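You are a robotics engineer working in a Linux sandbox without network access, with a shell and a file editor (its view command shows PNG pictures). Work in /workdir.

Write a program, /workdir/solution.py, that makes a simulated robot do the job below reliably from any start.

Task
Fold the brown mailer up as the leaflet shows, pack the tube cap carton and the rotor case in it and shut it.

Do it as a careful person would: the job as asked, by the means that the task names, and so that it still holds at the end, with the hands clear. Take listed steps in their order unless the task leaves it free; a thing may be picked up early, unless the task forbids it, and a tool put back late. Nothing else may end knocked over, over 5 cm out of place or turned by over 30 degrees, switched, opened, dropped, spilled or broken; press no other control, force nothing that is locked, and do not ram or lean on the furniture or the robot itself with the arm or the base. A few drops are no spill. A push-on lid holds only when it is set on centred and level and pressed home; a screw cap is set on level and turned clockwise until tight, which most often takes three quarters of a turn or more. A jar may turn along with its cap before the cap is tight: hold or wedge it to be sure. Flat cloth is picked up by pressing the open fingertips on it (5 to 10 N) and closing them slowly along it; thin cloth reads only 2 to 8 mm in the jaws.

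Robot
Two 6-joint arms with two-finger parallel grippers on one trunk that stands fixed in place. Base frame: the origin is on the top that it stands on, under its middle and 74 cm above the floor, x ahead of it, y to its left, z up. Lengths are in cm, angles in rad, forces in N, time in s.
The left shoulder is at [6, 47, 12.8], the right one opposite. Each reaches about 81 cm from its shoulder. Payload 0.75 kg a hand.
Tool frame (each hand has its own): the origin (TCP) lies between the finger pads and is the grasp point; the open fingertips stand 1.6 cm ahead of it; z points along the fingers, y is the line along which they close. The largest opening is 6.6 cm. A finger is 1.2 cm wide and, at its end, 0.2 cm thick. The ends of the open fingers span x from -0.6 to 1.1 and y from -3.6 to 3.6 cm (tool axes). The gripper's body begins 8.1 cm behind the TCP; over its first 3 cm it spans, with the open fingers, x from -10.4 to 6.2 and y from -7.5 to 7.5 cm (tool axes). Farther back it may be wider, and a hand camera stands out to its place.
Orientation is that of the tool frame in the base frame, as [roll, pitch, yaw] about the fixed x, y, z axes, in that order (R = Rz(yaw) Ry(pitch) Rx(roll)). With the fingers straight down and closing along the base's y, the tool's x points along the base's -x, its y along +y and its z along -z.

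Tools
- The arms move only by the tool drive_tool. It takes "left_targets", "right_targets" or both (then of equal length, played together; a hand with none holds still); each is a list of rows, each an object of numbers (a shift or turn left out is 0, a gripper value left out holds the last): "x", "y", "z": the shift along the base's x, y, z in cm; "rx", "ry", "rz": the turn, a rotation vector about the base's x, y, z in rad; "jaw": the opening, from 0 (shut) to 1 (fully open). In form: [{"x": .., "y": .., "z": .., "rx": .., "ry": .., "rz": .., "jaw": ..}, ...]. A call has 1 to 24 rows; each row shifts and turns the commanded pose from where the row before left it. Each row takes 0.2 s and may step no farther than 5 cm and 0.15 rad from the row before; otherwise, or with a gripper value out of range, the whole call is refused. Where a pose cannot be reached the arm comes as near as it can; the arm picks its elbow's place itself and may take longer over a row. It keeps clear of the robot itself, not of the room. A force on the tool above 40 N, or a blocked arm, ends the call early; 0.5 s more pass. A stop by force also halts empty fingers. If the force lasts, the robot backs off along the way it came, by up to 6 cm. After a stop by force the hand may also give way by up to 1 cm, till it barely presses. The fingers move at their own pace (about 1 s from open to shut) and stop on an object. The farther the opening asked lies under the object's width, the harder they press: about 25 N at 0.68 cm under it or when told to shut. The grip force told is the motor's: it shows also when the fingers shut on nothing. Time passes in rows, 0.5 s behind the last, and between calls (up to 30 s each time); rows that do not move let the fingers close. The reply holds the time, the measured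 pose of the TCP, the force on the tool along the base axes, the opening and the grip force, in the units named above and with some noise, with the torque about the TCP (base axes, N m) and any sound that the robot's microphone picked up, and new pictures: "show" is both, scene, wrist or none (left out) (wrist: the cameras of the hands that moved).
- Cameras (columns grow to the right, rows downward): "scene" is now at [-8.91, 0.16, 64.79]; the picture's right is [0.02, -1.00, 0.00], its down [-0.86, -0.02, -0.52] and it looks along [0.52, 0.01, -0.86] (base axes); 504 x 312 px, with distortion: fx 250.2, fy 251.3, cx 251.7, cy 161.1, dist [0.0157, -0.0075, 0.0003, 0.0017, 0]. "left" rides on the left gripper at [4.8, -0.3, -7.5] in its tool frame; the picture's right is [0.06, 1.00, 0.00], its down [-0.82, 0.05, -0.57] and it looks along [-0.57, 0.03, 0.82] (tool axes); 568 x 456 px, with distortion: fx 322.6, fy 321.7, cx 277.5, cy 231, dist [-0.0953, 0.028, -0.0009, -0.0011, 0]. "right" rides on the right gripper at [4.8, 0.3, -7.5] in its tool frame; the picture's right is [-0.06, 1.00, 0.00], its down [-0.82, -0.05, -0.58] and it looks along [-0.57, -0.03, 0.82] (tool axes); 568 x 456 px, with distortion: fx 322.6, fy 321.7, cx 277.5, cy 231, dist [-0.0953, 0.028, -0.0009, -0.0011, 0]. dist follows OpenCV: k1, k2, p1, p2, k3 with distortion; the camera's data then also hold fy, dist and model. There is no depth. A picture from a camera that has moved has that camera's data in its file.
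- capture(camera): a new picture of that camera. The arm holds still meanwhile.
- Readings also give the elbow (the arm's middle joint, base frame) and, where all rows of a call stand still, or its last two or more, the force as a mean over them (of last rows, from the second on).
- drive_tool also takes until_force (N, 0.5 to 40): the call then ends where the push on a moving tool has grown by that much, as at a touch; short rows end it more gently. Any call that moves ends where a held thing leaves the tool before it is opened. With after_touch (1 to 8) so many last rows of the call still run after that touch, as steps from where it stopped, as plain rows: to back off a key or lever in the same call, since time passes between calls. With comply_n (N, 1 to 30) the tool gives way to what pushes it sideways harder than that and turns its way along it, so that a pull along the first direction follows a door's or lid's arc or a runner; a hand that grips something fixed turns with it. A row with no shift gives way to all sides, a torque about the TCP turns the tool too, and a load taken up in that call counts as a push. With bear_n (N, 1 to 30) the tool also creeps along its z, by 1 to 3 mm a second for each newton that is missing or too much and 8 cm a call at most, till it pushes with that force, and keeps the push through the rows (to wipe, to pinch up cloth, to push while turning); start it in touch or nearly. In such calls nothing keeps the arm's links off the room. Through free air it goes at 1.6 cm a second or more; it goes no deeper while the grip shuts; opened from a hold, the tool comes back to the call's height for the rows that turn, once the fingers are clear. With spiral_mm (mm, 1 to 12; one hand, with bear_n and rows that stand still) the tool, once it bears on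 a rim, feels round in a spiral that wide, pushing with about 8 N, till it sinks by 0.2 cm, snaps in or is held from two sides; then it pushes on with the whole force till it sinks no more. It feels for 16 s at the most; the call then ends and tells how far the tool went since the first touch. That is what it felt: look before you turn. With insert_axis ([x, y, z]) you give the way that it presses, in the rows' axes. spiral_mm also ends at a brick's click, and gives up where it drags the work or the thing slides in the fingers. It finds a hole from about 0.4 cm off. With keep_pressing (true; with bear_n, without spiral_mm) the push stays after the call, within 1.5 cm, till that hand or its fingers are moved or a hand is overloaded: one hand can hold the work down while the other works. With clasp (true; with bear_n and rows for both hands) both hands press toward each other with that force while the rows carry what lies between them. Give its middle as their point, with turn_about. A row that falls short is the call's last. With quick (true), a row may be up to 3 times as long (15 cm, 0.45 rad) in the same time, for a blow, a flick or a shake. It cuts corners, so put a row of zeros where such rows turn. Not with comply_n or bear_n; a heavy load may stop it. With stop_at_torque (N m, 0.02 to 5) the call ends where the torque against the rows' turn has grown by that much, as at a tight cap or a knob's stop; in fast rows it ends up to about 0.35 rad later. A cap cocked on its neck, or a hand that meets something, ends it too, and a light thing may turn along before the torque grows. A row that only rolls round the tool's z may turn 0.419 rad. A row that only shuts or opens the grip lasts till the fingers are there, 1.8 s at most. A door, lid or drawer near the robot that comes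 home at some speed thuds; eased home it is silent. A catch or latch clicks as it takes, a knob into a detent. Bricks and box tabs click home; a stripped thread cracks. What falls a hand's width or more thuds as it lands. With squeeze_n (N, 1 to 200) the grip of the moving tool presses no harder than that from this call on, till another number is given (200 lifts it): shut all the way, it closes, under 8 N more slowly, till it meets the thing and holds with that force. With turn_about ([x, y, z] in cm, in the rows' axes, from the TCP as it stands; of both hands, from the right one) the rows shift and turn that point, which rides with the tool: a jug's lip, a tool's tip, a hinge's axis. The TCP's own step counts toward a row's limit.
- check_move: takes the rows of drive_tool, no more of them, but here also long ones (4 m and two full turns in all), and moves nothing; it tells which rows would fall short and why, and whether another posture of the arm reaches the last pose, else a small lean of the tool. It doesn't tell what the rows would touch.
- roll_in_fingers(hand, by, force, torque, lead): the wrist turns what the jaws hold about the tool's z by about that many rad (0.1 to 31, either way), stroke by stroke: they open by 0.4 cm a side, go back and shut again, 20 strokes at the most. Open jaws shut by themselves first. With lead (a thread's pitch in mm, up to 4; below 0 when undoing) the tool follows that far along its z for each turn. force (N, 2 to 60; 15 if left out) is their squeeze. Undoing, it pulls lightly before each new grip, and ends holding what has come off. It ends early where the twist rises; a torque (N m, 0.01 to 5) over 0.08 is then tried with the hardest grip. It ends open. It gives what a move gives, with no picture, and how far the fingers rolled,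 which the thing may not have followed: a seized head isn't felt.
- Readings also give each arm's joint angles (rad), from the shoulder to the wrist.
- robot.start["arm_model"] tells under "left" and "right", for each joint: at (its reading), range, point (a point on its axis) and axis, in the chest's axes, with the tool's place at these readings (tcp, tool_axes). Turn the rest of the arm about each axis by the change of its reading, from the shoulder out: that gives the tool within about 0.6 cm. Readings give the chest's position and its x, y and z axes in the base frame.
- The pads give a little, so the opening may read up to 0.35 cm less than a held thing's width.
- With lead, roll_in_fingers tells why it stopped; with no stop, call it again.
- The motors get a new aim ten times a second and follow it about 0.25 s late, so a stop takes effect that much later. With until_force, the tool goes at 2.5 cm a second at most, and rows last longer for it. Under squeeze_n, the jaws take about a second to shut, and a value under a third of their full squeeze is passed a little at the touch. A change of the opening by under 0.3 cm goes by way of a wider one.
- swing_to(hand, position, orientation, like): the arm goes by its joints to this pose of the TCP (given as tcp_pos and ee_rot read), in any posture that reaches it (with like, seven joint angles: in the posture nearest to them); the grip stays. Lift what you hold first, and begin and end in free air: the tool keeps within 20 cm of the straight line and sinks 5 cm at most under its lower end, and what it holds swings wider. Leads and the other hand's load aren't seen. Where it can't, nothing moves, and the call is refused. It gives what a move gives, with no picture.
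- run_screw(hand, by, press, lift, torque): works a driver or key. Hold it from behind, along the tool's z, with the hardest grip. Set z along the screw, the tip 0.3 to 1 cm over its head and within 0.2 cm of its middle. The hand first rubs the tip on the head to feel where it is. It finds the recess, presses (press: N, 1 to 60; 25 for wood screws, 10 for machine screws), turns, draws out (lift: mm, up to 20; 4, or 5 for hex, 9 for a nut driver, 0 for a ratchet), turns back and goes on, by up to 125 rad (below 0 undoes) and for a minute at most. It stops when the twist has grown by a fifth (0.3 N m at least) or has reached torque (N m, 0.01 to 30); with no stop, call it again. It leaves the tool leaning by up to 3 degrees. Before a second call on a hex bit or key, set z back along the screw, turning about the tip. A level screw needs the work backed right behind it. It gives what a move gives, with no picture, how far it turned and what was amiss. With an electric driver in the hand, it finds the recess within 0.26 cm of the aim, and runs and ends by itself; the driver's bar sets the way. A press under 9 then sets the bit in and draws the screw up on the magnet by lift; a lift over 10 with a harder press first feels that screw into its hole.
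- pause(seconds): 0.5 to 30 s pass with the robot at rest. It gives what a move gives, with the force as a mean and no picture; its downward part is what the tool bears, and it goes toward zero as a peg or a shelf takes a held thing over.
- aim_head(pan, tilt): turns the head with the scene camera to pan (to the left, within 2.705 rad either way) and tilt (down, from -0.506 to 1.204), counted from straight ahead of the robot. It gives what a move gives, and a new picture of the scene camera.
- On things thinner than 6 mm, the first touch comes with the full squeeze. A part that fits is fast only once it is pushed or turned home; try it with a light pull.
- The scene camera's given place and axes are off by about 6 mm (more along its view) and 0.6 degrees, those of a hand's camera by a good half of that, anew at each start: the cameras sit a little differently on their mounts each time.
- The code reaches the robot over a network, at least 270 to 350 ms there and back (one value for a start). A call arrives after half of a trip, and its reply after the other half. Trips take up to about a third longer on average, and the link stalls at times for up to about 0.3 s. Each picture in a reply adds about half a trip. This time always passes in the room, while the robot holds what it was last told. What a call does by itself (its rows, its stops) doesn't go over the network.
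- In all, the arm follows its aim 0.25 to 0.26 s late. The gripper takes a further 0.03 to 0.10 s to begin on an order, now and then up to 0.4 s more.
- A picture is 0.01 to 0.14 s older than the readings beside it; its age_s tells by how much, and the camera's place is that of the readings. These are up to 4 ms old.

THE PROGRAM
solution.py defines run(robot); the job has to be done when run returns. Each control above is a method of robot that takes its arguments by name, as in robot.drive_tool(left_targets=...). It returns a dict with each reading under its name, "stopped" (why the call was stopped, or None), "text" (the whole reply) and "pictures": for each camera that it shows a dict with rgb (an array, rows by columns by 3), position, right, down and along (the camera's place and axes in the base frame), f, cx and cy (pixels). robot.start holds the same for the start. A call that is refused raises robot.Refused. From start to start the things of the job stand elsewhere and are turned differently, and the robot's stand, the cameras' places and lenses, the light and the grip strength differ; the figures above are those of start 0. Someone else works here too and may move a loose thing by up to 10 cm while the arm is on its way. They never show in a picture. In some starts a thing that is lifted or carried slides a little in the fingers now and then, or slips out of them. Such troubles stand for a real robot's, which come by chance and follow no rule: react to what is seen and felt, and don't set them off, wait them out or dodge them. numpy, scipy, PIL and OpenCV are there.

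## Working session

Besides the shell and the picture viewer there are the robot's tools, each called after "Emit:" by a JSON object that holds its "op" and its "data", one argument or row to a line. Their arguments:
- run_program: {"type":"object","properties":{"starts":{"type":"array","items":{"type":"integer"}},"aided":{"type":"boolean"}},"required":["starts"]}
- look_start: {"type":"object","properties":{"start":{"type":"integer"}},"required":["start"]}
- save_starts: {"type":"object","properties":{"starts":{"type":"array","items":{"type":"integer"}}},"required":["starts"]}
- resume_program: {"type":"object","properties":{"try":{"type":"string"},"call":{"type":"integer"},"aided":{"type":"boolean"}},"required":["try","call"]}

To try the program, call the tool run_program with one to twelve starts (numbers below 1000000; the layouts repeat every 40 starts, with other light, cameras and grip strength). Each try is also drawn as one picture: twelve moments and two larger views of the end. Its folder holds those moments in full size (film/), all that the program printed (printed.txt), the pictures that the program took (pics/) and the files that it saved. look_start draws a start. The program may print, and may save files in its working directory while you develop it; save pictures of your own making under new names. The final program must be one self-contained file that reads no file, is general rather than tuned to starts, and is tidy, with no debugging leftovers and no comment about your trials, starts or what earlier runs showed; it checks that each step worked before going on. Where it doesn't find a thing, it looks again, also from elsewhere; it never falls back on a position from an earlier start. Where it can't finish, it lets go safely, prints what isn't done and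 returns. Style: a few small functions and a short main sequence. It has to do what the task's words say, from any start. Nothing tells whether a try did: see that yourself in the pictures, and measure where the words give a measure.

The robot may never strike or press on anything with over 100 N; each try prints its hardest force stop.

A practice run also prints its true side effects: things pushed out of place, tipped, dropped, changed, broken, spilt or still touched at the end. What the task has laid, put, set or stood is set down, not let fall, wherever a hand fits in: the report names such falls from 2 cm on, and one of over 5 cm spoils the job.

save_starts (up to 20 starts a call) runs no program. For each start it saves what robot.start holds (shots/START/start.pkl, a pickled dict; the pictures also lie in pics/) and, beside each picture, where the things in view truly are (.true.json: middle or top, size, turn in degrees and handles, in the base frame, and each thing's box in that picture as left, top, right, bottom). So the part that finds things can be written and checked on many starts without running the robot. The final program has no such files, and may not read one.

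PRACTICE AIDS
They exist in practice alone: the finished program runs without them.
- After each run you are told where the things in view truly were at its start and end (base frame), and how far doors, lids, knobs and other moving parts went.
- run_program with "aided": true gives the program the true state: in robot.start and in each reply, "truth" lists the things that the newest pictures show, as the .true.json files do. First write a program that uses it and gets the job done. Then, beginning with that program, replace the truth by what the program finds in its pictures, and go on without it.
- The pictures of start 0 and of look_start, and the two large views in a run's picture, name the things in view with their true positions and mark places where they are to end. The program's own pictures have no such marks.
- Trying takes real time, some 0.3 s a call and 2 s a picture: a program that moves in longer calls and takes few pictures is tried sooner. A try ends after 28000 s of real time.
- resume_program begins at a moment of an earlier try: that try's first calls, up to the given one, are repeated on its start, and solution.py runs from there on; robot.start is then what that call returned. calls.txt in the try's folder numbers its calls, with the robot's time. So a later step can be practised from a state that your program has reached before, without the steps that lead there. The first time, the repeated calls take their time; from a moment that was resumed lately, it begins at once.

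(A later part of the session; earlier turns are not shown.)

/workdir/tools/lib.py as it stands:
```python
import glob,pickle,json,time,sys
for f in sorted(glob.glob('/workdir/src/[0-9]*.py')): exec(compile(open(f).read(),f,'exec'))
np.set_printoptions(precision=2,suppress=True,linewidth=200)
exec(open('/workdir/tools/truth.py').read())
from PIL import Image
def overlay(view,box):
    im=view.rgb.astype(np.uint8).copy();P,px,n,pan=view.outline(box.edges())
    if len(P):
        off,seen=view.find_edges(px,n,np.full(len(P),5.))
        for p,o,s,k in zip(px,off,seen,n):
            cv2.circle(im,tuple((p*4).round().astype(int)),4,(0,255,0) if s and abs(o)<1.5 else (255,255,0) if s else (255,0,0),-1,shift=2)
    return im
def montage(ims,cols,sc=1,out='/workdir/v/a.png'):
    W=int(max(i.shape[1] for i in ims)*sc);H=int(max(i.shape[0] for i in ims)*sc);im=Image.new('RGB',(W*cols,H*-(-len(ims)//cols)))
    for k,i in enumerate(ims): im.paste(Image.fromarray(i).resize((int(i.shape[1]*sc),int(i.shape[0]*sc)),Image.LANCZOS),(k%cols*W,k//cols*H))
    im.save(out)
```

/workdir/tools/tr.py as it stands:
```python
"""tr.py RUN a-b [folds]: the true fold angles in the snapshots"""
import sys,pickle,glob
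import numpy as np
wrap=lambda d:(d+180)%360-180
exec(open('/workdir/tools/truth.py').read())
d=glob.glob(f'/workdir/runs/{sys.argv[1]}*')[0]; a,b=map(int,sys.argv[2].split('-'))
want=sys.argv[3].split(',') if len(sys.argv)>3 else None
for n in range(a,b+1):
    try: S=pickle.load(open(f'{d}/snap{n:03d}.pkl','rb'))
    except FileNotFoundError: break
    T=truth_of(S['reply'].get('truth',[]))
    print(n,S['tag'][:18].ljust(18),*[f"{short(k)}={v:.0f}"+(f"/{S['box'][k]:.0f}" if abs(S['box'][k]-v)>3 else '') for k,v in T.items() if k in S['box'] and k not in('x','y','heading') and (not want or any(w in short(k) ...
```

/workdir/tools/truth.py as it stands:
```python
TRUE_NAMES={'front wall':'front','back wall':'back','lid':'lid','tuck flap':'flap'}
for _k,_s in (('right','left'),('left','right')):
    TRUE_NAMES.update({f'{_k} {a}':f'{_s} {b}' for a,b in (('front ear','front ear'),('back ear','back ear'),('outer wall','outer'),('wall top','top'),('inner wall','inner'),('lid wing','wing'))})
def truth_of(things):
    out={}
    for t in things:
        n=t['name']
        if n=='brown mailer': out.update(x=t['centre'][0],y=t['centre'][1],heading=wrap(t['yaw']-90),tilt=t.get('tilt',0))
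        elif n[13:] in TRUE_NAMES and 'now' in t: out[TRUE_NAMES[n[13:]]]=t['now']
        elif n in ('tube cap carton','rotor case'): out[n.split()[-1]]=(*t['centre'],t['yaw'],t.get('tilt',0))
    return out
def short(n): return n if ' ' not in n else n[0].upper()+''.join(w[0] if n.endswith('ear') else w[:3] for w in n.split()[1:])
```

```bash
cd /workdir; cat src/2_sight.py; cat runs/070_start36/log.txt | cut -c1-220 | tail -90
```

```text
# ---------------------------------------------------------------- seeing

# What each camera's given pose may be off by: joint offsets, then shift and turn on its mount.
WRIST_DOUBT = np.r_[np.radians([1, 1, 1, 2.5, 2.5, 2.5]), [0.3] * 3, np.radians([0.4] * 3)]
CAMERA_DOUBT = np.r_[WRIST_DOUBT, WRIST_DOUBT, [0.7] * 3, np.radians([0.7] * 3)]
CAMERA_SLOTS = {'left': slice(0, 12), 'right': slice(12, 24), 'scene': slice(24, 30)}
PICTURE_DOUBT = np.r_[[0.04] * 3, np.radians([0.1] * 3)]
MOVED_BY = np.array([[True] * 3 + [fold in lineage(name) for fold in FOLDS] for name in PANELS])


def sample(image, pixels):
    """The image's values at these pixels, zero outside it."""
    flat = pixels.reshape(-1, pixels.shape[-2], 2).astype(np.float32)
    return cv2.remap(image, flat, None, cv2.INTER_LINEAR).reshape(pixels.shape[:-1] + image.shape[2:])


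class View:
    """One picture, told apart into card, bright background and the dark robot."""

    def __init__(self, camera, reply, errors, table):
        self.camera, self.lens = camera, reply['pictures'][camera]
        self.rgb = self.lens['rgb'].astype(np.float32)
        origin = np.array(self.lens['position'], float)
        axes = Rotation.from_matrix(np.column_stack([self.lens[k] for k in ('right', 'down', 'along')])).as_matrix()
        self.mount = origin, axes
        if camera in SIDE:
            self.q = read_joints(reply, camera)
            place, rotation = read_pose(reply, camera)
            self.mount = (origin - place) @ rotation, rotation.T @ axes
        self.correct(errors)
        smooth = cv2.GaussianBlur(self.rgb, (0, 0), 0.8) + 6
        tint = np.log(smooth[..., :1] / smooth[..., 1:])
        light = smooth[..., 1] / np.percentile(smooth[::4, ::4, 1], 90)
        if camera not in table:
            table[camera] = self.table_tint(tint, light)
        self.tint, self.light = tint - table[camera], light
        redder, warmer = np.moveaxis(self.tint, -1, 0)
        self.card = ((warmer > 0.21) & (redder > np.interp(warmer, [0.25, 0.4], [0.09, 0.03]))).astype(np.float32)
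        self.clear = (1 - self.card) * (light > np.select([warmer < -0.07, redder < 0.03], [0.55, 0.27], 0.42))

    def table_tint(self, tint, light):
        """The colour of the table, which is the greenest of the bright things at its level."""
        ground = np.stack(np.meshgrid(np.arange(-5, 30), np.arange(-40, 40), [0]), -1).reshape(-1, 3)
        pixels = self.project(ground)
        tints = sample(tint, pixels)[self.shows(pixels) & (sample(light, pixels) > 0.6)]
        return np.median(tints[tints[:, 0] < np.percentile(tints[:, 0], 10) + 0.06], axis=0)

    def correct(self, errors):
        """Put the camera where these errors say it is, and note how each of them moves it."""
        error = errors[CAMERA_SLOTS[self.camera]]
        origin, axes = self.mount
        twists = []
        if self.camera in SIDE:
            place, rotation, points, joints = chain(self.camera, self.q + error[:6])
            origin, axes = place + rotation @ origin, rotation @ axes
            twists = [np.hstack([joints, np.cross(points, joints)])]
        self.origin, self.axes = origin + axes @ error[-6:-3], axes @ spin(error[-3:])
        self.twists = np.vstack(twists + [np.hstack([0 * axes, axes.T]),
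                                          np.hstack([axes.T, np.cross(self.origin, axes.T)])])

    def project(self, points):
        """The pixels of points in the base frame; far outside the picture for those behind the lens."""
        seen = (points - self.origin) @ self.axes
        x, y = (np.clip(seen[..., i] / np.maximum(seen[..., 2], 1), -3, 3) for i in (0, 1))
        k1, k2, p1, p2, _ = self.lens['dist']
        r2 = x * x + y * y
        gain = 1 + k1 * np.minimum(r2, 2) + k2 * np.minimum(r2, 2) ** 2
        column = self.lens['f'] * (x * gain + 2 * p1 * x * y + p2 * (r2 + 2 * x * x)) + self.lens['cx']
        row = self.lens['fy'] * (y * gain + 2 * p2 * x * y + p1 * (r2 + 2 * y * y)) + self.lens['cy']
        return np.where(seen[..., 2:] > 1, np.stack([column, row], -1), -1e5)

    def shows(self, pixels, margin=2):
        return np.all((pixels > margin) & (pixels < np.array(self.rgb.shape[1::-1]) - 1 - margin), axis=-1)

    def silhouette(self, edges):
        mask = np.zeros(self.card.shape, np.uint8)
        slabs = [np.vstack([points + HALF_CARD * normal, points - HALF_CARD * normal]) for points, _, normal in edges]
        for pixels in np.split(self.project(np.vstack(slabs)), np.cumsum([len(slab) for slab in slabs])[:-1]):
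            pixels = pixels[pixels[:, 0] > -1e4]
            if len(pixels) > 2:
                cv2.fillConvexPoly(mask, cv2.convexHull((pixels * 8).astype(np.int32)), 1, shift=3)
        return mask

    def cover(self, edges):
        """How many square cm of card, and of background, show where the mailer is believed to be."""
        mask = self.silhouette(edges)
        scale = (norm(20 * U - self.origin) / self.lens['f']) ** 2
        return np.array([cv2.mean(kind, mask)[0] for kind in (self.card, self.clear)]) * cv2.countNonZero(mask) * scale

    def outline(self, edges):
        """The edge points that stand against the background: place, pixel, outward direction and panel."""
        points, directions = (np.vstack([edge[i] for edge in edges] * 2) for i in (0, 1))
        panels = np.concatenate([[i] * len(edge[0]) for i, edge in enumerate(edges)] * 2)
        normals = np.array([edge[2] for edge in edges])[panels] * HALF_CARD
        pixels = self.project(points)
        along = self.project(points + 0.1 * directions) - pixels
        length = norm(along, axis=1, keepdims=True)
        outward = along[:, ::-1] * [1, -1] / (length + 1e-9) * np.repeat([1, -1], len(points) // 2)[:, None]
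        points = points + normals * np.sign(np.sum((self.project(points + normals) - pixels) * outward, 1))[:, None]
        pixels = self.project(points)
        beyond = sample(self.silhouette(edges), pixels[:, None] + np.array([[2.5], [4], [7]]) * outward[:, None])
        free = ~beyond.any(1) & (length[:, 0] > 0.12) & self.shows(pixels, 8)
        return points[free], pixels[free], outward[free], panels[free]

    def find_edges(self, pixels, outward, reach):
        """How far outward from each pixel the card truly ends, and whether it was seen to."""
        steps = np.arange(-int(reach.max()) - 8, int(reach.max()) + 9.)
        lines = pixels[:, None] + steps[:, None] * outward[:, None]
        aside = 1.5 * outward[:, None, ::-1] * [1, -1]
        colour = sum(sample(self.rgb, lines + k * aside) for k in (-1, 0, 1)) / 3
        contrast = norm(np.gradient(colour, axis=1), axis=2)
        inside = np.roll(uniform_filter1d(sample(self.card, lines), 5, axis=1), 3, 1)
        outside = np.roll(uniform_filter1d(sample(self.clear, lines), 5, axis=1), -4, 1)
        peak = (contrast >= np.roll(contrast, 1, 1)) & (contrast > np.roll(contrast, -1, 1))
        near = abs(steps) <= reach[:, None]
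        score = contrast * (peak & near & (inside > 0.35) & (outside > 0.85)) / (1 + (steps / reach[:, None]) ** 2)
        rows, best = np.arange(len(pixels)), np.clip(score.argmax(1), 1, len(steps) - 2)
        before, top, after = (contrast[rows, best + k] for k in (-1, 0, 1))
        return steps[best] + 0.5 * (before - after) / (before - 2 * top + after - 1e-6), score.max(1) > 3


class Sight:
    """A Kalman filter for the cameras' errors and the mailer's state, fed with the mailer's outline."""

    def __init__(self, box):
        self.box, self.table = box, {}
        self.slots = {name: len(CAMERA_DOUBT) + i for i, name in enumerate(box.state)}
        self.errors = self.covariance = None

    def views(self, reply):
        """The reply's pictures, with the scene camera's last."""
        return [View(camera, reply, self.errors, self.table) for camera in sorted(reply['pictures'])]

    def doubt(self, names, amount):
        for name in names:
            self.covariance[self.slots[name], self.slots[name]] += amount ** 2

    def doubt_place(self, amount):
        self.doubt('xy', amount)
        self.doubt(['heading'], 4 * amount)

    def evidence(self, view, narrowing):
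        """The normal equations that one picture gives for the whole state."""
        points, pixels, outward, panels = view.outline(self.box.edges())
        if len(points) < 8:
            return 0 * self.covariance, 0 * self.covariance[0]
        slope = np.stack([np.sum((view.project(points + 0.01 * axis) - pixels) * outward, 1) for axis in (U, V, Z)], 1)
        wrench = 100 * np.hstack([np.cross(points, slope), slope])
        rows = np.zeros((len(points), len(self.covariance)))
        rows[:, CAMERA_SLOTS[view.camera]] = -wrench @ view.twists.T
        rows[:, len(self.errors):] = wrench @ self.box.twists().T * MOVED_BY[panels]
        noise = np.hypot(0.7, 0.05 * norm(wrench[:, 3:], axis=1))
        spread = np.sqrt(np.sum(rows @ self.covariance * rows, 1))
        reach = np.minimum(3 * spread, 60) * narrowing + 3 * noise
        offset, seen = view.find_edges(pixels, outward, reach)
        weight = seen / (noise ** 2 + (reach - 3 * noise) ** 2 / 9) / (1 + (offset / (0.4 * reach)) ** 2)
        shake = wrench @ view.twists[-6:].T * PICTURE_DOUBT
        weighted = weight[:, None] * shake
        left = rows.T * weight - rows.T @ weighted @ np.linalg.solve(np.eye(6) + shake.T @ weighted, weighted.T)
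        return left @ rows, left @ offset

    def fit(self, views):
        """Bring the estimate into line with the mailer's outline in these pictures."""
        prior = now = np.r_[self.errors, list(self.box.state.values())]
        for narrowing in (1, 0.7, 0.45, 0.25, 0.12, 0.05, 0, 0):
            for view in views:
                view.correct(self.errors)
            information, pull = map(sum, zip(*[self.evidence(view, narrowing) for view in views]))
            gain = np.eye(len(now)) + self.covariance @ information
            now = now + np.linalg.solve(gain, self.covariance @ pull + prior - now)
            self.errors = now[:len(self.errors)]
            self.box.state.update(zip(self.box.state, now[len(self.errors):]))
        self.covariance = np.linalg.solve(gain, self.covariance)

    def agreement(self, views):
        """The share of card among what shows where the mailer is believed to be."""
        card, clear = sum(view.cover(self.box.edges()) for view in views)
        return (card + 40) / (card + clear + 40)

    def scan(self, views, name, values, caution=0):
        """Give one entry of the state that of these values which covers the most card."""
        believed, scores = self.box[name], {}
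        for value in [believed, *values]:
            self.box.state[name] = value
            edges = self.box.edges()
            card, clear = sum(view.cover(edges) for view in views)
            scores[value] = card - clear - caution * (clear + 0.3 * min(abs(value - believed), 30))
        self.box.state[name] = max(scores, key=scores.get)
        return max(scores.values())

    def settle(self, views, strides=(2, 1, 0.5)):
        """Shift and turn the estimate till it covers the card."""
        for stride in strides:
            for name, size in (('x', stride), ('y', stride), ('heading', 4 * stride)):
                score = self.scan(views, name, self.box[name] + size * np.array([-1, 1]))
        return score

    def locate(self, views):
        """Search the whole table for a place where the mailer covers more card than it does now."""
        box, scene = self.box, views[-1]
        pixels = scene.project(np.stack(np.meshgrid(np.arange(-20, 61), np.arange(-30, 31), 0, indexing='ij'), -1)[:, :, 0])
        seen = sample(scene.card - scene.clear, pixels)
        found, guesses = [(self.settle(views) + 10, box['x'], box['y'], box['heading'])], []
        for heading in range(-180, 180, 12):
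            box.set(x=20, y=0, heading=heading)
            shape = sample(scene.silhouette(box.edges()), pixels).astype(np.float32)
            match = cv2.filter2D(seen, -1, shape, borderType=cv2.BORDER_CONSTANT)[24:57, 10:51]
            x, y = np.unravel_index(match.argmax(), match.shape)
            guesses.append((match.max(), x + 4., y - 20., heading))
        for _, x, y, heading in sorted(guesses)[-4:]:
            box.set(x=x, y=y, heading=heading)
            found.append((self.settle(views), box['x'], box['y'], box['heading']))
        box.set(**dict(zip(('x', 'y', 'heading'), max(found)[1:])))
        self.doubt_place(1.5)

    def calibrate(self, shots):
        """Learn the cameras' errors from several sets of views of the flat blank; tell whether they agree."""
        self.errors = np.zeros(len(CAMERA_DOUBT))
        self.covariance = np.diag(np.r_[CAMERA_DOUBT, np.zeros(len(self.box.state))] ** 2)
        usual = np.inf
        for *wrists, scene in shots:
            if self.agreement([scene]) < usual - 0.04:
                self.locate([scene])
                self.fit([scene])
            self.fit(wrists)
            scene.correct(self.errors)
            usual = self.agreement([scene])
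        return min(usual, self.agreement(wrists)) > 0.8

    def refit(self, views, folds, amount):
        """Fit the mailer alone, with a doubt of `amount` cm in its place and most of all in these folds."""
        self.covariance = 0 * self.covariance
        self.doubt_place(amount)
        self.doubt(['front', 'back', 'lid', 'flap', 'left wing', 'right wing'], 3 * amount)
        self.doubt(folds, 12 * amount)
        self.fit(views)

    def follow(self, views, folds):
        """Measure the mailer after a step that may have moved it, and left these folds at any angle."""
        if self.agreement(views) < 0.88:
            self.locate(views)
        for _ in range(2):
            for name in folds:
                self.scan(views, name, np.arange(-48, 130, 6), caution=1)
            self.settle(views)
        self.refit(views, folds, 0.5)
        for side in SIDE:
            if self.box.latched(side):
                self.box.set(side, outer=90, top=90, inner=90, front_ear=90, back_ear=90)

    def glance(self, views, folds):
        if self.agreement(views) < 0.62:
            raise Trouble('the mailer is not where it was')
        self.refit(views, folds, 0.25)
   #33 glance 0.93 at 30.8,-0.7,1 agree 0.95 clear 10 err -0.69,-0.48,0.6
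97 299s scoop<fold_back_wall l[-16.6 12. 2.1] lag[0.1 0.1 -0. ] F5 w2.06 
98 300s scoop<fold_back_wall l[-16.5 10.9 1.1] lag[0.2 0.1 0. ] F6 w2.06 
99 302s scoop<fold_back_wall l[-16.5 10.7 1.7] lag[0.3 0.1 -0. ] F3 w0.53 stopped in row 3 (left hand): the held thing left the tool; the commanded pose is now the measured one
100 304s scoop<fold_back_wall l[-16.5 10.3 2.4] lag[0.3 0.4 -0.5] F4 w0.50 r[-1.6 0.4 0.3] lag[-0. -0. -0.4] F12 w6.58 
101 306s scoop<fold_back_wall l[-16.5 10. 2.8] lag[0.3 0.4 -0.4] F3 w0.38 r[-1.6 0.4 0.3] lag[-0. -0. -0.4] F12 w6.58 
102 308s grip<scoop l[-16.5 10. 2.8] lag[0.3 0.1 -0.2] F1 w0.21 
103 309s carry<fold_back_wall l[-16.1 10.3 3.9] lag[0.2 0.2 -0.3] F8 w0.19 
     spy back=6 Lwin=37 err -0.6,-0.5,1
104 311s carry<fold_back_wall l[-15.6 10.5 5. ] lag[0.2 0.2 -0.3] F3 w0.19 
     spy back=12 lid=2 Lwin=32 tilt 1 err -0.6,-0.5,1
105 313s carry<fold_back_wall l[-15. 10.7 6. ] lag[0.1 0.1 -0.1] F2 w0.19 
     spy back=14 lid=4 Lwin=26 tilt 4 err -0.6,-0.5,1
106 314s carry<fold_back_wall l[-14.8 10.8 6.3] lag[0.1 0.1 -0.1] F1 w0.19 
     spy lid=6 Lwin=24 tilt 5 err -0.6,-0.5,1
107 316s carry<fold_back_wall l[-13.9 10.9 7.5] lag[0. 0.1 -0.1] F7 w0.21 
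     spy back=20 lid=9 Lwin=19 tilt 6 err -0.7,-0.5,1
108 318s carry<fold_back_wall l[-12.8 11. 8.6] lag[-0.2 0.1 -0.2] F8 w0.21 
     spy back=28 Lwin=15 tilt 6 err -0.7,-0.5,1
109 320s carry<fold_back_wall l[-11.6 11. 9.5] lag[-0.2 0. -0.1] F9 w0.21 
     spy back=37 Lwin=12 tilt 6 err -0.8,-0.5,-0
110 322s carry<fold_back_wall l[-11.2 11. 9.8] lag[-0.2 0. -0. ] F8 w0.21 
     spy back=40 Lwin=10 tilt 6 err -0.8,-0.4,-0
111 324s slide<drag l[-9.1 10.6 9.8] lag[0.3 -0. -0.2] F7 w0.19 r[0.6 0. 0.3] lag[-0.2 -0.2 -0.3] F12 w6.59 
     spy front=68 back=52 lid=4 err -2.9,0.0,0
112 326s slide<drag l[-11.2 11. 9.8] lag[0.2 -0.1 -0.1] F9 w0.19 r[-1.6 0.4 0.3] lag[-0.4 -0.1 -0.3] F12 w6.59 
     spy err -0.9,-0.5,0
113 327s slide<drag l[-11.2 11. 9.8] lag[0.1 -0. -0.1] F9 w0.19 r[-1.6 0.4 0.3] lag[-0.5 -0.1 -0.3] F11 w6.59 
     spy err -0.8,-0.5,0
114 329s slide<drag l[-11.2 11. 9.8] lag[0.3 0.1 -0.1] F11 w0.19 r[-1.6 0.4 0.3] lag[-0.3 0. -0.3] F10 w6.59 
     spy err -1.0,-0.7,0
115 331s carry<fold_back_wall l[-8.2 11.1 11.1] lag[0.1 0.1 -0.2] F6 w0.19 
     spy back=68 Lwin=5 err -1.0,-0.7,0
116 333s carry<fold_back_wall l[-7.3 11.1 11.3] lag[0.3 0.1 -0.1] F4 w0.19 
     spy back=76 Lwin=2 err -1.1,-0.6,-1
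117 335s carry<fold_back_wall l[-10.7 11.1 10. ] lag[0.1 -0. -0.2] F4 w0.19 
     spy back=56 err -1.1,-0.6,-1
118 337s carry<fold_back_wall l[-13.6 11.1 7.8] lag[0.3 -0. -0.2] F6 w0.19 
     spy back=40 lid=2 err -1.0,-0.6,0
119 338s carry<fold_back_wall l[-13.6 11.1 7.8] lag[0.3 -0. -0.2] F7 w0.19 
     spy err -1.0,-0.6,0
120 340s release<fold_back_wall r[-1.7 0.3 -0. ] lag[-0. 0. 0.] F3 w6.59 
121 342s release<fold_back_wall r[-0.5 0.4 3.2] lag[0.1 -0.2 -0.4] F4 w6.59 
122 343s release<fold_back_wall r[1.5 -1.3 7.5] lag[0.1 -0.1 -0.3] F11 w6.59 
123 344s release<fold_back_wall r[2.8 -4.6 9.5] lag[-0.1 0. -0.4] F10 w6.59 
124 347s swing<route 
125 349s approach<hold r[1.3 -13.3 7.3] lag[-0.1 -0.1 0.1] F3 w4.99 
   #51 glance 0.95 at 26.9,0.5,0 agree 0.99 clear 4 err -0.31,-0.13,0.4
126 351s hold<fold_back_wall r[1.3 -13.3 1.5] lag[-0.1 0. -0.1] F2 w4.99 
127 352s hold<fold_back_wall r[1.3 -13.3 0.3] lag[-0.1 -0.1 0.1] F13 w4.99 
128 354s hold<fold_back_wall r[1.3 -13.3 0.3] lag[-0.1 -0.1 0. ] F22 w4.99 
129 355s carry<fold_back_wall l[-11.3 10.6 10.1] lag[-0.2 0.1 -0.4] F15 w0.19 
     spy back=54 lid=5 err -0.3,-0.2,0
130 357s carry<fold_back_wall l[-8. 10.6 11.5] lag[0.1 0.2 -0.3] F11 w0.21 
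     spy err -0.3,-0.2,0
131 359s carry<fold_back_wall l[-4.5 10.6 11.8] lag[0.1 0.3 -0.5] F10 w0.21 
     spy err -0.3,-0.2,0
132 361s carry<fold_back_wall l[-1. 10.6 11.1] lag[0.1 0.3 -0.6] F9 w0.21 
     spy err -0.3,-0.2,0
133 363s carry<fold_back_wall l[2.1 10.6 9.4] lag[0.1 0.3 -0.7] F8 w0.21 
     spy err -0.3,-0.2,0
134 364s carry<fold_back_wall l[1. 10.6 10. ] lag[0.2 0.3 -0.7] F6 w0.24 
     spy err -0.3,-0.2,0
135 366s carry<fold_back_wall l[-0.2 10.6 10.2] lag[0.2 0.3 -0.5] F11 w0.22 
     spy err -0.3,-0.2,0
136 368s carry<fold_back_wall l[-0.9 10.6 9.9] lag[0.2 0.3 -0.6] F18 w0.19 
     spy Lbe=-3 Lwin=0 Rbe=-4 err -0.3,-0.2,0
137 370s carry<fold_back_wall l[-0.8 10.6 9. ] lag[0.1 0.3 -0.2] F24 w0.21 
     spy Lbe=-13 Rbe=-13 err -0.3,-0.2,0
138 372s carry<fold_back_wall l[-2. 10.6 9.6] lag[0.3 0.2 -0.8] F8 w0.19 
     spy Lbe=-19 Rbe=-19 err -0.3,-0.2,0
139 374s carry<fold_back_wall l[-4.1 10.6 10.5] lag[0.2 0.3 -0.6] F7 w0.21 
     spy lid=-57 Lbe=-6 Rbe=-6 err -0.3,-0.2,0
140 376s carry<fold_back_wall l[-6.5 10.6 10.9] lag[0.1 0.2 -0.5] F5 w0.21 
     spy lid=-46 Rtop=2 err -0.3,-0.2,0
141 377s carry<fold_back_wall l[-9. 10.6 10.6] lag[0.1 0.2 -0.3] F7 w0.19 
     spy lid=-34 err -0.3,-0.2,0
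142 379s carry<fold_back_wall l[-10.6 10.6 10.1] lag[0.1 0.2 -0.3] F5 w0.19 
     spy lid=-27 err -0.3,-0.2,0
143 381s release<fold_back_wall l[-10.6 12.3 9.9] lag[-0.1 -0.1 -0.4] F6 w3.01 
144 383s release<fold_back_wall l[-9.1 15.3 11.4] lag[0.1 0.1 -0. ] F5 w3.01 
145 384s release<fold_back_wall l[-5.8 15.3 14.1] lag[0.2 0.1 -0.2] F5 w3.01 
146 386s release<fold_back_wall r[1.2 -13.4 0.3] lag[-0.1 0.1 0.2] F3 w4.99 
147 387s release<fold_back_wall r[1.2 -15.6 2.8] lag[-0.1 0.1 -0.2] F5 w4.99 
148 389s release<fold_back_wall r[1.2 -16.7 9.1] lag[0.2 -0.1 -0.2] F3 w4.99 
149 392s swing<route 
150 394s look_from<survey l[2.2 20.5 19. ] lag[-0. -0.1 -0.1] F3 w6.59 r[1.6 -19.4 16.8] lag[-0.2 -0. -0.2] F4 w6.59 
151 395s look_from<survey l[2.2 20.5 19. ] lag[-0. -0.1 -0. ] F3 w6.59 r[2. -21.5 19. ] lag[-0.2 -0. 0. ] F4 w6.59 
   #66 follow 0.97 at 27.0,0.5,0 agree 0.97 clear 65 err -0.20,-0.09,0.1 Lbe=-6(+6) Lwin=7(+2) Rbe=-6(+6)
== end 05:15:28
```

```bash
cd /workdir; cat tools/build.py; cat tools/t.sh tools/s.sh; ls tools
```

```text
"""build.py final | dev [last=K] [spy=1,2] [from=RUN:STEP]"""
import sys,glob,pickle,base64
src=''.join(open(f).read() for f in sorted(glob.glob('/workdir/src/[0-9]*.py')))
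if sys.argv[1]=='dev':
    o=dict(a.split('=') for a in sys.argv[2:]);first=0;state=None
    if 'weak' in o: src=src.replace('FULL_SQUEEZE = 200','FULL_SQUEEZE = '+o['weak'])
    if 'from' in o:
        run,k=o['from'].split(':');first=int(k);d=glob.glob(f'/workdir/runs/{run}*')[0];f=open(d+'/state.pkl','rb')
        while True:
            kk,calls,S=pickle.load(f)
            if kk==first: break
        state=base64.b64encode(pickle.dumps(S)).decode();print('resume',d.split('/')[-1],'call',calls)
    src+='\n\n'+open('/workdir/tools/truth.py').read()+f"FINE={o.get('fine',0)}\nTROUBLES,FIRST,LAST,SPY,STATE={o.get('troubles',2)},{first},{o.get('last',99)},[{o.get('spy','')}],{state!r}\n"+open('/workdir/tools/dev.py').read()
    if 'extra' in o: src+=open(o['extra']).read()
open('/workdir/solution.py','w').write(src);print(len(src.split('\n')),'lines')
#!/bin/bash
# t.sh RUNPREFIX: the troubles only, with the step and call
for d in /workdir/runs/$1*; do echo "## $(basename $d)"; awk '/^== [0-9]/{s=$2} /^[0-9]+ /{c=$1} /^ +#/{n=$1} /^!/{print "  s" s " c" c " " n " " substr($0,3,'${2:-120}')}' $d/log.txt; done
#!/bin/bash
# s.sh RUNPREFIX [pattern]: summary of steps, checks and troubles
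for d in /workdir/runs/$1*; do echo "#### $(basename $d)"; grep -E "${2:-^==|^!|follow|abort}" $d/log.txt | sed -E 's/ from call ([0-9]+) t=([0-9]+) clock .*/ c\1 \2s/; s/ agree / /; s/ clear [0-9]+//; s/^ +//' | cut -c1-${3:-150}; done
base0.py
base1.py
base2.py
base3.py
base4.py
build.py
cal1.py
calib.py
creases.py
dev.py
dry.py
ed.py
flat.py
geo.py
handview.py
ident.py
ident2.py
ident3.py
kin.py
l.sh
last.sh
lib.py
mont.py
outline.py
plan.py
refollow.py
s.sh
show.py
st.py
t.sh
tab.py
tr.py
truth.py
vis0.py
x_crease.py
x_probe.py
```

```bash
cd /workdir; cat tools/dev.py tools/truth.py; awk '/^== 15/{p=1} p' runs/069_start9/log.txt | cut -c1-230 | tail -60
```

```text
# ================= development harness (not part of the final program)
import pickle, sys, base64, time
np.set_printoptions(precision=2, suppress=True, linewidth=200)
_LOG = open('log.txt', 'w'); _D = {'n': 0, 'calls': 0, 'last': {}, 'step': 0}
def _log(*a): print(*a, file=_LOG, flush=True)
_print = print
def print(*a, **k):
    if 'file' in k: return _print(*a, **k)
    _log('!', *[str(x)[:200] for x in a]); _D['troubles'] = _D.get('troubles', 0) + 1
    if _D['troubles'] >= TROUBLES and 'job' in _D and not str(a[0]).startswith('The mailer is'):
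        _D['job'].call('drive_tool', left_targets=[{}], right_targets=[{}], show='both'); _compare(_D['job'], 'abort'); raise SystemExit
def _caller():
    f = sys._getframe(2); out = []
    while f:
        n = f.f_code.co_name
        if n not in ('call', 'play', 'move', 'attempt', 'run', '<module>', '_play', '_call', '<genexpr>', '<dictcomp>', '_attempt', '_run') and f.f_globals is globals(): out.append(n)
        f = f.f_back
    return '<'.join(out[:2])
def _snap(job, tag):
    _D['n'] += 1; r = job.reply
    pickle.dump(dict(reply={k: v for k, v in r.items()}, box=dict(job.box.state), errors=job.sight.errors, table=job.sight.table, tag=tag), open(f"snap{_D['n']:03d}.pkl", 'wb'))
def _compare(job, tag, views=None):
    T = truth_of(job.reply.get('truth', [])); b = job.box
    s = f"   #{_D['n']} {tag} at {b['x']:.1f},{b['y']:.1f},{b['heading']:.0f}"
    if views: s += f" agree {job.sight.agreement(views):.2f} clear {sum(v.cover(b.edges()) for v in views)[1]:.0f}"
    if 'x' in T: s += f" err {b['x']-T['x']:.2f},{b['y']-T['y']:.2f},{wrap(b['heading']-T['heading']):.1f}" + (f" tilt {T['tilt']}" if T['tilt'] else '')
    for f in FOLDS:
        t = T.get(f, b[f] if not T else None)
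        if t is not None and (abs(t - _D['last'].get(f, 0)) > 3 or abs(t - b[f]) > 4):
            s += f" {short(f)}={t:.0f}" + (f"({b[f]-t:+.0f})" if abs(b[f]-t) > 1.5 else ''); _D['last'][f] = t
    _log(s)
_call0 = Job.call
def _call(job, control, **kw):
    if _D.get('spy') and control == 'drive_tool' and kw.get('show') == 'none' and not re.search('approach|look_from|release|hold|scoop|pinch', _caller()): kw['show'] = 'both' if FINE else 'wrist'; spy = True
    else: spy = False
    _call0(job, control, **kw); _D['calls'] += 1; r = job.reply; _D['job'] = job
    extra = ' | '.join(l for l in r['text'].split('\n') if not re.match(r'(t:|left_|right_|chest|head pan|left joints|right joints|stops so far)', l))
    s = f"{_D['calls']} {r['t']:.0f}s {_caller()}"
    for h in SIDE:
        if h + '_targets' in kw: s += f" {h[0]}{job.pose(h)[0].round(1)} lag{job.lag(h).round(1)} F{norm(r[h+'_contact_force']):.0f} w{job.width(h):.2f}" + (f" rot{np.degrees(rotvec(job.pose(h, True)[1] @ job.pose(h)[1].T)).round(1)}" if 'crease' in s else '')
    _log(re.sub(r'\[ +', '[', re.sub(r' +', ' ', s)), extra[:170])
    if r.get('pictures'): _snap(job, _caller())
    if spy:
        T = truth_of(r.get('truth', [])); _log('     spy', *[f'{short(f)}={T[f]:.0f}' for f in FOLDS if f in T and abs(T[f] - _D['last'].get(f, 0)) > 1.5], *([f"tilt {T['tilt']}"] if T.get('tilt') else []), *([f"err {job.box['x']-T['x']:.1f},{job.box['y']-T['y']:.1f},{wrap(job.box['heading']-T['heading']):.0f}"] if FINE and 'x' in T else []))
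        _D['last'].update({f: T[f] for f in FOLDS if f in T and abs(T[f] - _D['last'].get(f, 0)) > 1.5})
Job.call = _call
for _name in ('follow', 'glance'):
    def _wrap(f, name=_name):
        def g(sight, views, folds):
            a = sight.agreement(views)
            try: f(sight, views, folds)
            finally: _compare(_D['job'], f'{name} {a:.2f}', views)
        return g
    setattr(Sight, _name, _wrap(getattr(Sight, _name)))
_spot0 = spot_item
def spot_item(view, name, near=None):
    sc, p = _spot0(view, name, near); T = truth_of(_D['job'].reply.get('truth', []))
    _log(f"   item {name} {view.camera} {sc:.2f} {p.round(1)}", f"err {p[0]-T[name][0]:.2f},{p[1]-T[name][1]:.2f},{(p[3]-T[name][3]+90)%180-90:.0f} z{T[name][2]} tilt {T[name][4]}" if name in T else '')
    return sc, p
def _state(job): return dict(box=job.box.state, errors=job.sight.errors, table=job.sight.table, packed=job.packed, arms={h: vars(a) for h, a in job.arms.items()}, D={k: v for k, v in _D.items() if k != 'job'})
_attempt0 = attempt
def attempt(job, step, subject, least):
    k = next(i for i, s in enumerate(STEPS) if s[:2] == (step, subject))
    if k < FIRST: return
    if k == 0: _log('   offsets', *(np.degrees(a.offsets) for a in job.arms.values()))
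    pickle.dump((k, _D['calls'], _state(job)), open('state.pkl', 'ab'))
    if k >= LAST: raise SystemExit
    _log(f"== {k} {step.__name__} {subject} from call {_D['calls']} t={job.reply['t']:.0f} clock {time.strftime('%H:%M:%S')}")
    _D['spy'] = k in SPY; globals()['ROWS_PER_CALL'] = (FINE or 8) if k in SPY else 24
    _attempt0(job, step, subject, least)
_calibrate0 = calibrate
def calibrate(job):
    _D['job'] = job
    if not STATE: return _calibrate0(job)
    S = pickle.loads(base64.b64decode(STATE)); job.box.state.update(S['box']); job.packed = S['packed']; _D.update(S['D'], troubles=0)
    job.sight.errors, job.sight.table, job.sight.covariance = S['errors'], S['table'], np.zeros((len(S['errors']) + len(S['box']),) * 2)
    for h, a in job.arms.items(): vars(a).update(S['arms'][h])
_run0 = run
def run(robot):
    try: _run0(robot)
    except SystemExit: pass
    _log('== end', time.strftime('%H:%M:%S'))
TRUE_NAMES={'front wall':'front','back wall':'back','lid':'lid','tuck flap':'flap'}
for _k,_s in (('right','left'),('left','right')):
    TRUE_NAMES.update({f'{_k} {a}':f'{_s} {b}' for a,b in (('front ear','front ear'),('back ear','back ear'),('outer wall','outer'),('wall top','top'),('inner wall','inner'),('lid wing','wing'))})
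def truth_of(things):
    out={}
    for t in things:
        n=t['name']
        if n=='brown mailer': out.update(x=t['centre'][0],y=t['centre'][1],heading=wrap(t['yaw']-90),tilt=t.get('tilt',0))
        elif n[13:] in TRUE_NAMES and 'now' in t: out[TRUE_NAMES[n[13:]]]=t['now']
        elif n in ('tube cap carton','rotor case'): out[n.split()[-1]]=(*t['centre'],t['yaw'],t.get('tilt',0))
    return out
def short(n): return n if ' ' not in n else n[0].upper()+''.join(w[0] if n.endswith('ear') else w[:3] for w in n.split()[1:])
   item carton left 0.93 [25.9  2.2  0.3 -3.7] err -0.28,0.14,-1 z1.2 tilt 0
351 1009s look_from<survey l[1.5 22. 19. ] lag[0. 0.1 -0. ] F5 w6.56 r[4.1 -19.9 19. ] lag[0.2 0.2 0.2] F1 w6.60 
   #118 follow 0.87 at 26.3,-0.4,-2 agree 0.88 clear 100 err -0.09,0.20,0.3 Rtop=81(+9) Rinn=98(-8)
== 16 pack case from call 351 t=1009 clock 04:53:25
352 1012s look_from<find_items l[2.1 21.5 19. ] lag[0. 0.1 -0. ] F4 w6.56 r[3.3 -20.5 19. ] lag[0.2 0.1 0.2] F1 w6.60 
   item case left 0.54 [ 25.8 -38.8   0.   -2.9] err 0.24,3.16,26 z0.9 tilt 0
   item case right 0.00 [ 26.  -54.    0.  -24.5] err 0.36,-12.04,5 z0.9 tilt 0
   item case scene 0.74 [ 26.2 -42.1   0.  149. ] err 0.60,-0.08,-2 z0.9 tilt 0
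353 1017s pick<pack r[1.1 -41.7 9.6] lag[0. -0.1 0.1] F4 w6.60 
   item case right 1.00 [ 25.8 -41.9   0.  -28.6] err 0.20,0.12,0 z0.9 tilt 0
354 1020s pick<pack r[0.7 -41.5 0.7] lag[-0.1 0.1 -0.1] F2 w6.60 
355 1022s grip<pick r[0.7 -41.5 0.7] lag[-0.2 0.1 -0.2] F3 w4.32 
356 1024s pick<pack r[0.7 -41.5 3.6] lag[-0. 0. 0.] F4 w4.32 
357 1025s pack r[0.7 -41.5 3.6] lag[0. 0. 0.] F4 w4.32 
358 1028s carry_low<pack r[1. -16. 3.6] lag[-0.2 -0.3 -0.1] F5 w4.32 
359 1029s pack r[1. -16. 8.3] lag[-0. -0.1 -0.1] F5 w4.32 
360 1033s put<pack r[-0.3 -2.8 1. ] lag[0. -0. -0.2] F8 w4.32 
361 1035s put<pack r[-0.3 -2.9 0.8] lag[-0.1 0. -0.1] F1 w5.13 
362 1038s put<pack r[-0.3 -2.8 12. ] lag[-0.1 -0.2 -0. ] F3 w5.13 
   item case right 1.00 [26.3 -3.3  0.3 -1.7] err -0.07,0.20,0 z1.2 tilt 0
363 1043s look_from<survey l[2.1 21.5 19. ] lag[-0.1 0.2 0. ] F2 w6.56 r[3.3 -20.5 19. ] lag[0.1 -0. 0. ] F5 w6.60 
   #122 follow 0.86 at 26.5,-0.7,-3 agree 0.87 clear 109 err -0.03,0.19,0.4 Rtop=81(+9) Rinn=98(-8)
== 17 shut_lid right from call 363 t=1043 clock 04:54:01
364 1047s approach<hold l[0.6 12.4 15.9] lag[0.1 -0. -0. ] F2 w0.00 
365 1049s approach<hold l[-0. 8.2 13.2] lag[0.1 -0. 0. ] F2 w0.00 
   #123 glance 0.78 at 26.5,-0.7,-2 agree 0.78 clear 63 err -0.02,0.18,0.6 Rtop=81(+9)
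366 1052s hold<shut_lid l[-0. 8.2 6.2] lag[-0. -0. 0.1] F16 w0.00 
367 1053s hold<shut_lid l[-0. 8.2 6.2] lag[-0. -0.1 0.1] F26 w0.00 
368 1055s approach<shut_lid r[0.1 -14. 20.2] lag[0.1 0.1 0.1] F5 w3.09 
369 1058s approach<shut_lid r[-4.7 -8. 21.3] lag[0.2 -0. -0.1] F6 w3.09 
370 1060s approach<shut_lid r[-11.4 -2.7 22.3] lag[0.1 0.1 0. ] F7 w3.09 
371 1062s approach<shut_lid r[-12.4 -2.1 22.4] lag[-0. 0. 0.] F7 w3.09 
   #124 glance 0.80 at 26.4,-0.7,-3 agree 0.82 clear 68 err -0.20,0.18,0.3 Rtop=81(+9) Rinn=98(-8)
372 1064s shut_lid r[-6.2 -1.3 17.4] lag[-0.3 -0. 0.2] F7 w2.96 
     spy lid=-8 flap=67
373 1068s shut_lid r[-0.4 -1.3 14.9] lag[-0.1 0.1 0.6] F10 w3.26 
     spy lid=23 flap=72
374 1070s shut_lid r[1.3 -1.4 11.8] lag[1. -0.3 0.5] F4 w3.57 
     spy back=84 lid=56 flap=60
375 1073s shut_lid r[1.6 -1.4 10.3] lag[-0. -0.3 -0.4] F9 w3.23 
     spy lid=67
376 1076s shut_lid r[2.2 -1.5 8.5] lag[0.1 -0.1 -0.5] F3 w3.43 
     spy lid=76
377 1079s shut_lid r[2.3 -1.6 7.5] lag[-0. -0.1 -0.3] F2 w3.84 
     spy lid=79
378 1081s shut_lid r[4.2 -0.4 5.7] lag[0.3 -0.3 -0.4] F9 w5.61 
     spy lid=82
379 1083s shut_lid r[4.2 -0.4 5.7] lag[0.4 -0.5 -0.5] F2 w5.61 
     spy flap=63
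380 1086s release<shut_lid r[5.3 -1.5 12.7] lag[0. -0. -0.2] F3 w5.64 
381 1086s release<shut_lid r[5.3 -1.5 15.2] lag[-0. -0.1 -0. ] F3 w5.64 
382 1089s release<shut_lid l[-0.5 12.6 7.4] lag[0. -0.1 -0. ] F5 w0.00 
383 1090s release<shut_lid l[-0.5 12.6 12.4] lag[0.1 0. 0.1] F4 w0.00 
384 1093s look_from<survey l[0.7 17.5 16.7] lag[0. -0. -0.1] F3 w6.60 r[6.3 -7.3 18.1] lag[0.1 0.1 0. ] F9 w6.60 
385 1095s look_from<survey l[1.6 21.8 19. ] lag[0.1 -0.1 -0.1] F3 w6.60 r[5.7 -13.5 19.5] lag[0.1 0.1 0. ] F7 w6.60 
386 1098s look_from<survey l[1.6 21.8 19. ] lag[0.2 -0.1 -0. ] F3 w6.60 r[3.9 -19.4 19.2] lag[0.1 0.1 0. ] F6 w6.60 
387 1099s look_from<survey l[1.6 21.8 19. ] lag[0.2 -0.1 0. ] F2 w6.60 r[3.6 -20.1 19. ] lag[-0. 0.1 0.1] F5 w6.60 
   #133 follow 0.70 at 21.5,-0.5,169 agree 0.96 clear 28 err -0.09,0.20,179.7 lid=48(+39) flap=60(+24) Rtop=81(+9) Rinn=98(-8)
! The mailer is folded, packed and shut.
== end 04:55:24
```

```bash
cd /workdir; cat tools/show.py; python3 tools/tr.py 069_start9 122-133 front,back,lid,flap,Lwin,Rwin; for s in 1 5 7 15; do echo "## $s"; awk '/^== 17/{p=1} p' runs/069_start$s/log.txt | grep -v "approach\|look_from\|release\|hold" | cut -c1-200; done
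```

```text
"""show.py RUN n[cams] ... : overlay of the belief at snapshot time; e.g. 17l 18lrs"""
exec(open('/workdir/tools/lib.py').read())
d=glob.glob(f'/workdir/runs/{sys.argv[1]}')[0];ims=[];sc=1;cols=3
for a in sys.argv[2:]:
    if a[0]=='x': sc=float(a[1:]);continue
    if a[0]=='c': cols=int(a[1:]);continue
    n,c=re.match(r'(\d+)(\w*)',a).groups();s=pickle.load(open(f'{d}/snap{int(n):03d}.pkl','rb'));b=Mailer();b.state=s['box']
    for cam in sorted(s['reply']['pictures']):
        if not c or cam[0] in c:
            v=View(cam,s['reply'],s['errors'],s['table']);im=v.rgb.astype(np.uint8) if 'n' in c else overlay(v,b);im=np.ascontiguousarray(im);cv2.putText(im,f'{n}{cam[0]}',(3,14),0,.5,(255,0,0),1);ims.append(im)
montage(ims,min(cols,len(ims)),sc)
122 look_from<survey   Rwin=92 Lwin=92
123 approach<hold      Lwin=92 lid=-32/-36 flap=60 front=90 back=87 Rwin=92
124 approach<shut_lid  flap=60 Lwin=92 front=90 back=86 lid=-32/-36 Rwin=92
125 shut_lid           flap=67/116 Lwin=92 lid=-8/70 Rwin=92 front=90 back=87
126 shut_lid           flap=72/116 Lwin=92 lid=23/70 Rwin=92 front=90 back=87
127 shut_lid           flap=60/116 Lwin=92 lid=56/70 Rwin=92 front=90 back=84/89
128 shut_lid           flap=60/116 Lwin=92 lid=67/70 front=90 Rwin=92
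129 shut_lid           flap=60/116 Lwin=92 front=90 lid=76/70 Rwin=92
130 shut_lid           flap=60/116 Lwin=92 front=90 lid=79/70 Rwin=92
131 shut_lid           flap=62/116 Lwin=92 front=90 lid=82/92 Rwin=92
132 shut_lid           flap=63/116 Lwin=92 front=90 lid=81/92 Rwin=92
133 look_from<survey   Lwin=92 Rwin=92 flap=60/90 lid=48/90
## 1
== 17 shut_lid right from call 335 t=970 clock 04:52:04
   #120 glance 0.79 at 26.0,-0.9,-3 agree 0.79 clear 56 err -0.07,-0.22,0.1 Rtop=81(+9)
   #121 glance 0.80 at 25.8,-0.8,-3 agree 0.81 clear 71 err -0.31,0.05,0.0 Rtop=81(+9) Rinn=99(-9)
344 992s shut_lid r[-7.2 -1.3 17.4] lag[-0.2 0.1 0.2] F7 w2.95 
     spy lid=-10 flap=68
345 995s shut_lid r[-1.5 -1.3 15.3] lag[-0.1 0.1 -0.1] F4 w3.20 
     spy back=88 lid=16 flap=88
346 998s shut_lid r[0.6 -1.4 12.4] lag[0.1 -0.1 0.1] F3 w3.50 
     spy lid=36 flap=105
347 1002s shut_lid r[0.9 -1.4 10.8] lag[0.5 -0.3 -0.2] F8 w3.08 
     spy lid=48 flap=125
348 1004s shut_lid r[1.7 -1.5 9.1] lag[0.4 -0.4 -0.2] F7 w3.25 
     spy lid=60 flap=129
349 1007s shut_lid r[2. -1.5 8.1] lag[0.4 -0.3 -0.3] F4 w3.35 
     spy lid=66 flap=131
350 1010s shut_lid r[3.8 -0.4 6.2] lag[0.2 -0.2 -0.3] F7 w5.65 
     spy lid=88 flap=92
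351 1011s shut_lid r[3.8 -0.4 6.2] lag[0.1 -0.3 -0.4] F5 w5.62 
     spy
   #130 follow 0.93 at 26.0,-0.8,-3 agree 0.96 clear 29 back=91 lid=90(-4) Rtop=81(+9) Rinn=99(-9)
! The mailer is folded, packed and shut.
== end 04:53:22
## 5
== 17 shut_lid right from call 340 t=998 clock 04:53:15
   #124 glance 0.80 at 26.0,-0.3,1 agree 0.81 clear 53 err 0.43,0.10,0.4 Ltop=81(+9) Linn=98(-8) Rtop=83(+7)
   #125 glance 0.80 at 25.8,-0.1,1 agree 0.82 clear 71 err 0.13,0.31,0.3 Ltop=81(+9) Linn=98(-8) Rtop=83(+7) Rinn=96(-6)
349 1020s shut_lid r[-7.5 -1.3 17.5] lag[-0.1 0.1 0.1] F6 w2.96 
     spy lid=-13 flap=67
350 1024s shut_lid r[-1.2 -1.3 15.4] lag[0. 0.2 -0.1] F5 w3.15 
     spy back=88 lid=18 flap=80
351 1026s shut_lid r[1. -1.4 12.3] lag[0.1 0.1 0. ] F4 w3.51 
     spy lid=38 flap=96
352 1029s shut_lid r[1.3 -1.4 10.6] lag[0.8 -0.1 -0.2] F10 w3.51 stopped in row 8 (right hand): the held thing left the tool; the commanded pose is now the measured one
     spy lid=52 flap=104
353 1032s shut_lid l[0.2 7.9 6.2] lag[0.1 0.2 -0.1] F23 w0.00 r[1.9 -1.5 9. ] lag[0.3 -0.3 -0.1] F7 w3.55 
     spy lid=64 flap=112
354 1036s shut_lid l[0.2 7.9 6.2] lag[0.1 0.2 -0.1] F23 w0.00 r[2.3 -1.5 7.6] lag[0.3 -0.4 -0.1] F3 w4.03 
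     spy lid=73 flap=108
355 1038s shut_lid l[0.2 7.9 6.2] lag[0.1 0.2 -0.1] F22 w0.00 r[2.3 -1.5 7.6] lag[0.3 -0.4 -0.1] F6 w3.77 
     spy flap=110
356 1040s shut_lid r[4.1 -0.4 5.9] lag[-0.5 -0.2 -0.2] F8 w5.62 
     spy lid=94 flap=85
357 1042s shut_lid r[4.1 -0.4 5.9] lag[-0.5 -0.3 -0.4] F6 w5.59 
     spy lid=96 flap=83
362 1052s swing<route 
363 1055s swing<route 
   #135 follow 0.95 at 25.8,-0.5,0 agree 0.96 clear 31 lid=96(-7) flap=83(+5) Ltop=80(+10) Linn=99(-9) Rtop=83(+7) Rinn=96(-6)
! The mailer is folded, packed and shut.
== end 04:54:40
## 7
== 17 shut_lid right from call 359 t=1044 clock 04:54:02
   #135 glance 0.74 at 26.4,-0.6,-2 agree 0.74 clear 70 err -0.03,0.07,1.1 Rwin=92(-4)
   #136 glance 0.82 at 26.4,-0.5,-2 agree 0.82 clear 72 err -0.01,0.21,0.8 Ltop=94(-4) Linn=85(+5) Rwin=92(-4)
368 1067s shut_lid r[-7.3 -1.3 17.4] lag[-0.1 0.2 0.2] F7 w2.88 
     spy back=88 lid=-12 flap=66
369 1070s shut_lid r[-1.1 -1.3 15.4] lag[-0.2 0. 0.2] F4 w3.18 
     spy back=89 lid=16 flap=77
370 1072s shut_lid r[1.1 -1.4 12.3] lag[0.1 0. 0.2] F5 w3.56 
     spy lid=38 flap=92
371 1075s shut_lid r[1.4 -1.4 10.5] lag[0.6 -0.1 0.1] F4 w3.24 
     spy lid=51 flap=108
372 1079s shut_lid r[2.1 -1.5 8.8] lag[0.5 -0.3 -0.2] F6 w3.44 
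     spy lid=64 flap=118
373 1082s shut_lid r[2.3 -1.6 7.5] lag[0.7 -0.3 -0.2] F4 w4.12 
     spy lid=72 flap=104
374 1085s shut_lid r[4.2 -0.4 5.8] lag[-0.1 -0.1 -0.2] F8 w5.58 
     spy lid=91 flap=88
375 1086s shut_lid r[4.2 -0.4 5.8] lag[-0.1 -0.3 -0.2] F3 w5.56 
     spy
   #145 follow 0.95 at 26.3,-0.5,-2 agree 0.95 clear 36 lid=91(-6) Ltop=95(-5) Linn=85(+5) Rwin=92(-4)
! The mailer is folded, packed and shut.
== end 04:55:33
## 15
== 17 shut_lid right from call 388 t=1089 clock 04:55:33
   #138 glance 0.81 at 25.9,-0.5,2 agree 0.81 clear 50 err 0.14,-0.18,0.7 Rtop=80(+10)
   #139 glance 0.80 at 26.0,-0.4,1 agree 0.81 clear 70 err 0.18,-0.09,0.5 Rtop=80(+10) Rinn=99(-9)
397 1111s shut_lid r[-7.7 -1.3 17.5] lag[-0.2 0. 0.1] F6 w2.89 
     spy lid=-13 flap=65
398 1114s shut_lid r[-1.3 -1.3 15.5] lag[-0. 0.1 -0.1] F4 w3.22 
     spy back=89 lid=17 flap=81
399 1117s shut_lid r[0.9 -1.4 12.4] lag[0.1 -0. 0.1] F4 w3.55 
     spy lid=37 flap=100
400 1120s shut_lid r[1.2 -1.4 10.7] lag[0.6 -0.2 -0. ] F5 w3.22 
     spy lid=49 flap=114
401 1123s shut_lid r[1.9 -1.5 8.9] lag[0.6 -0.3 -0.3] F7 w3.26 
     spy lid=64 flap=120
402 1126s shut_lid r[2.2 -1.5 7.7] lag[0.5 -0.3 -0.3] F7 w3.77 
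     spy lid=72 flap=114
403 1128s shut_lid r[4.1 -0.4 5.9] lag[-0.1 -0.3 -0.3] F9 w5.62 
     spy lid=92 flap=88
404 1130s shut_lid r[4.1 -0.4 5.9] lag[-0.2 -0.5 -0.3] F5 w5.62 
     spy
   #148 follow 0.94 at 26.0,-0.5,1 agree 0.95 clear 33 lid=92(-6) Rtop=80(+10) Rinn=99(-9)
! The mailer is folded, packed and shut.
== end 04:57:10
```

```bash
cd /workdir; python3 tools/show.py 069_start9 125s 126s 127s 128s 131s 132s 133s 133l 133r c3
```

```text
(no output)
```

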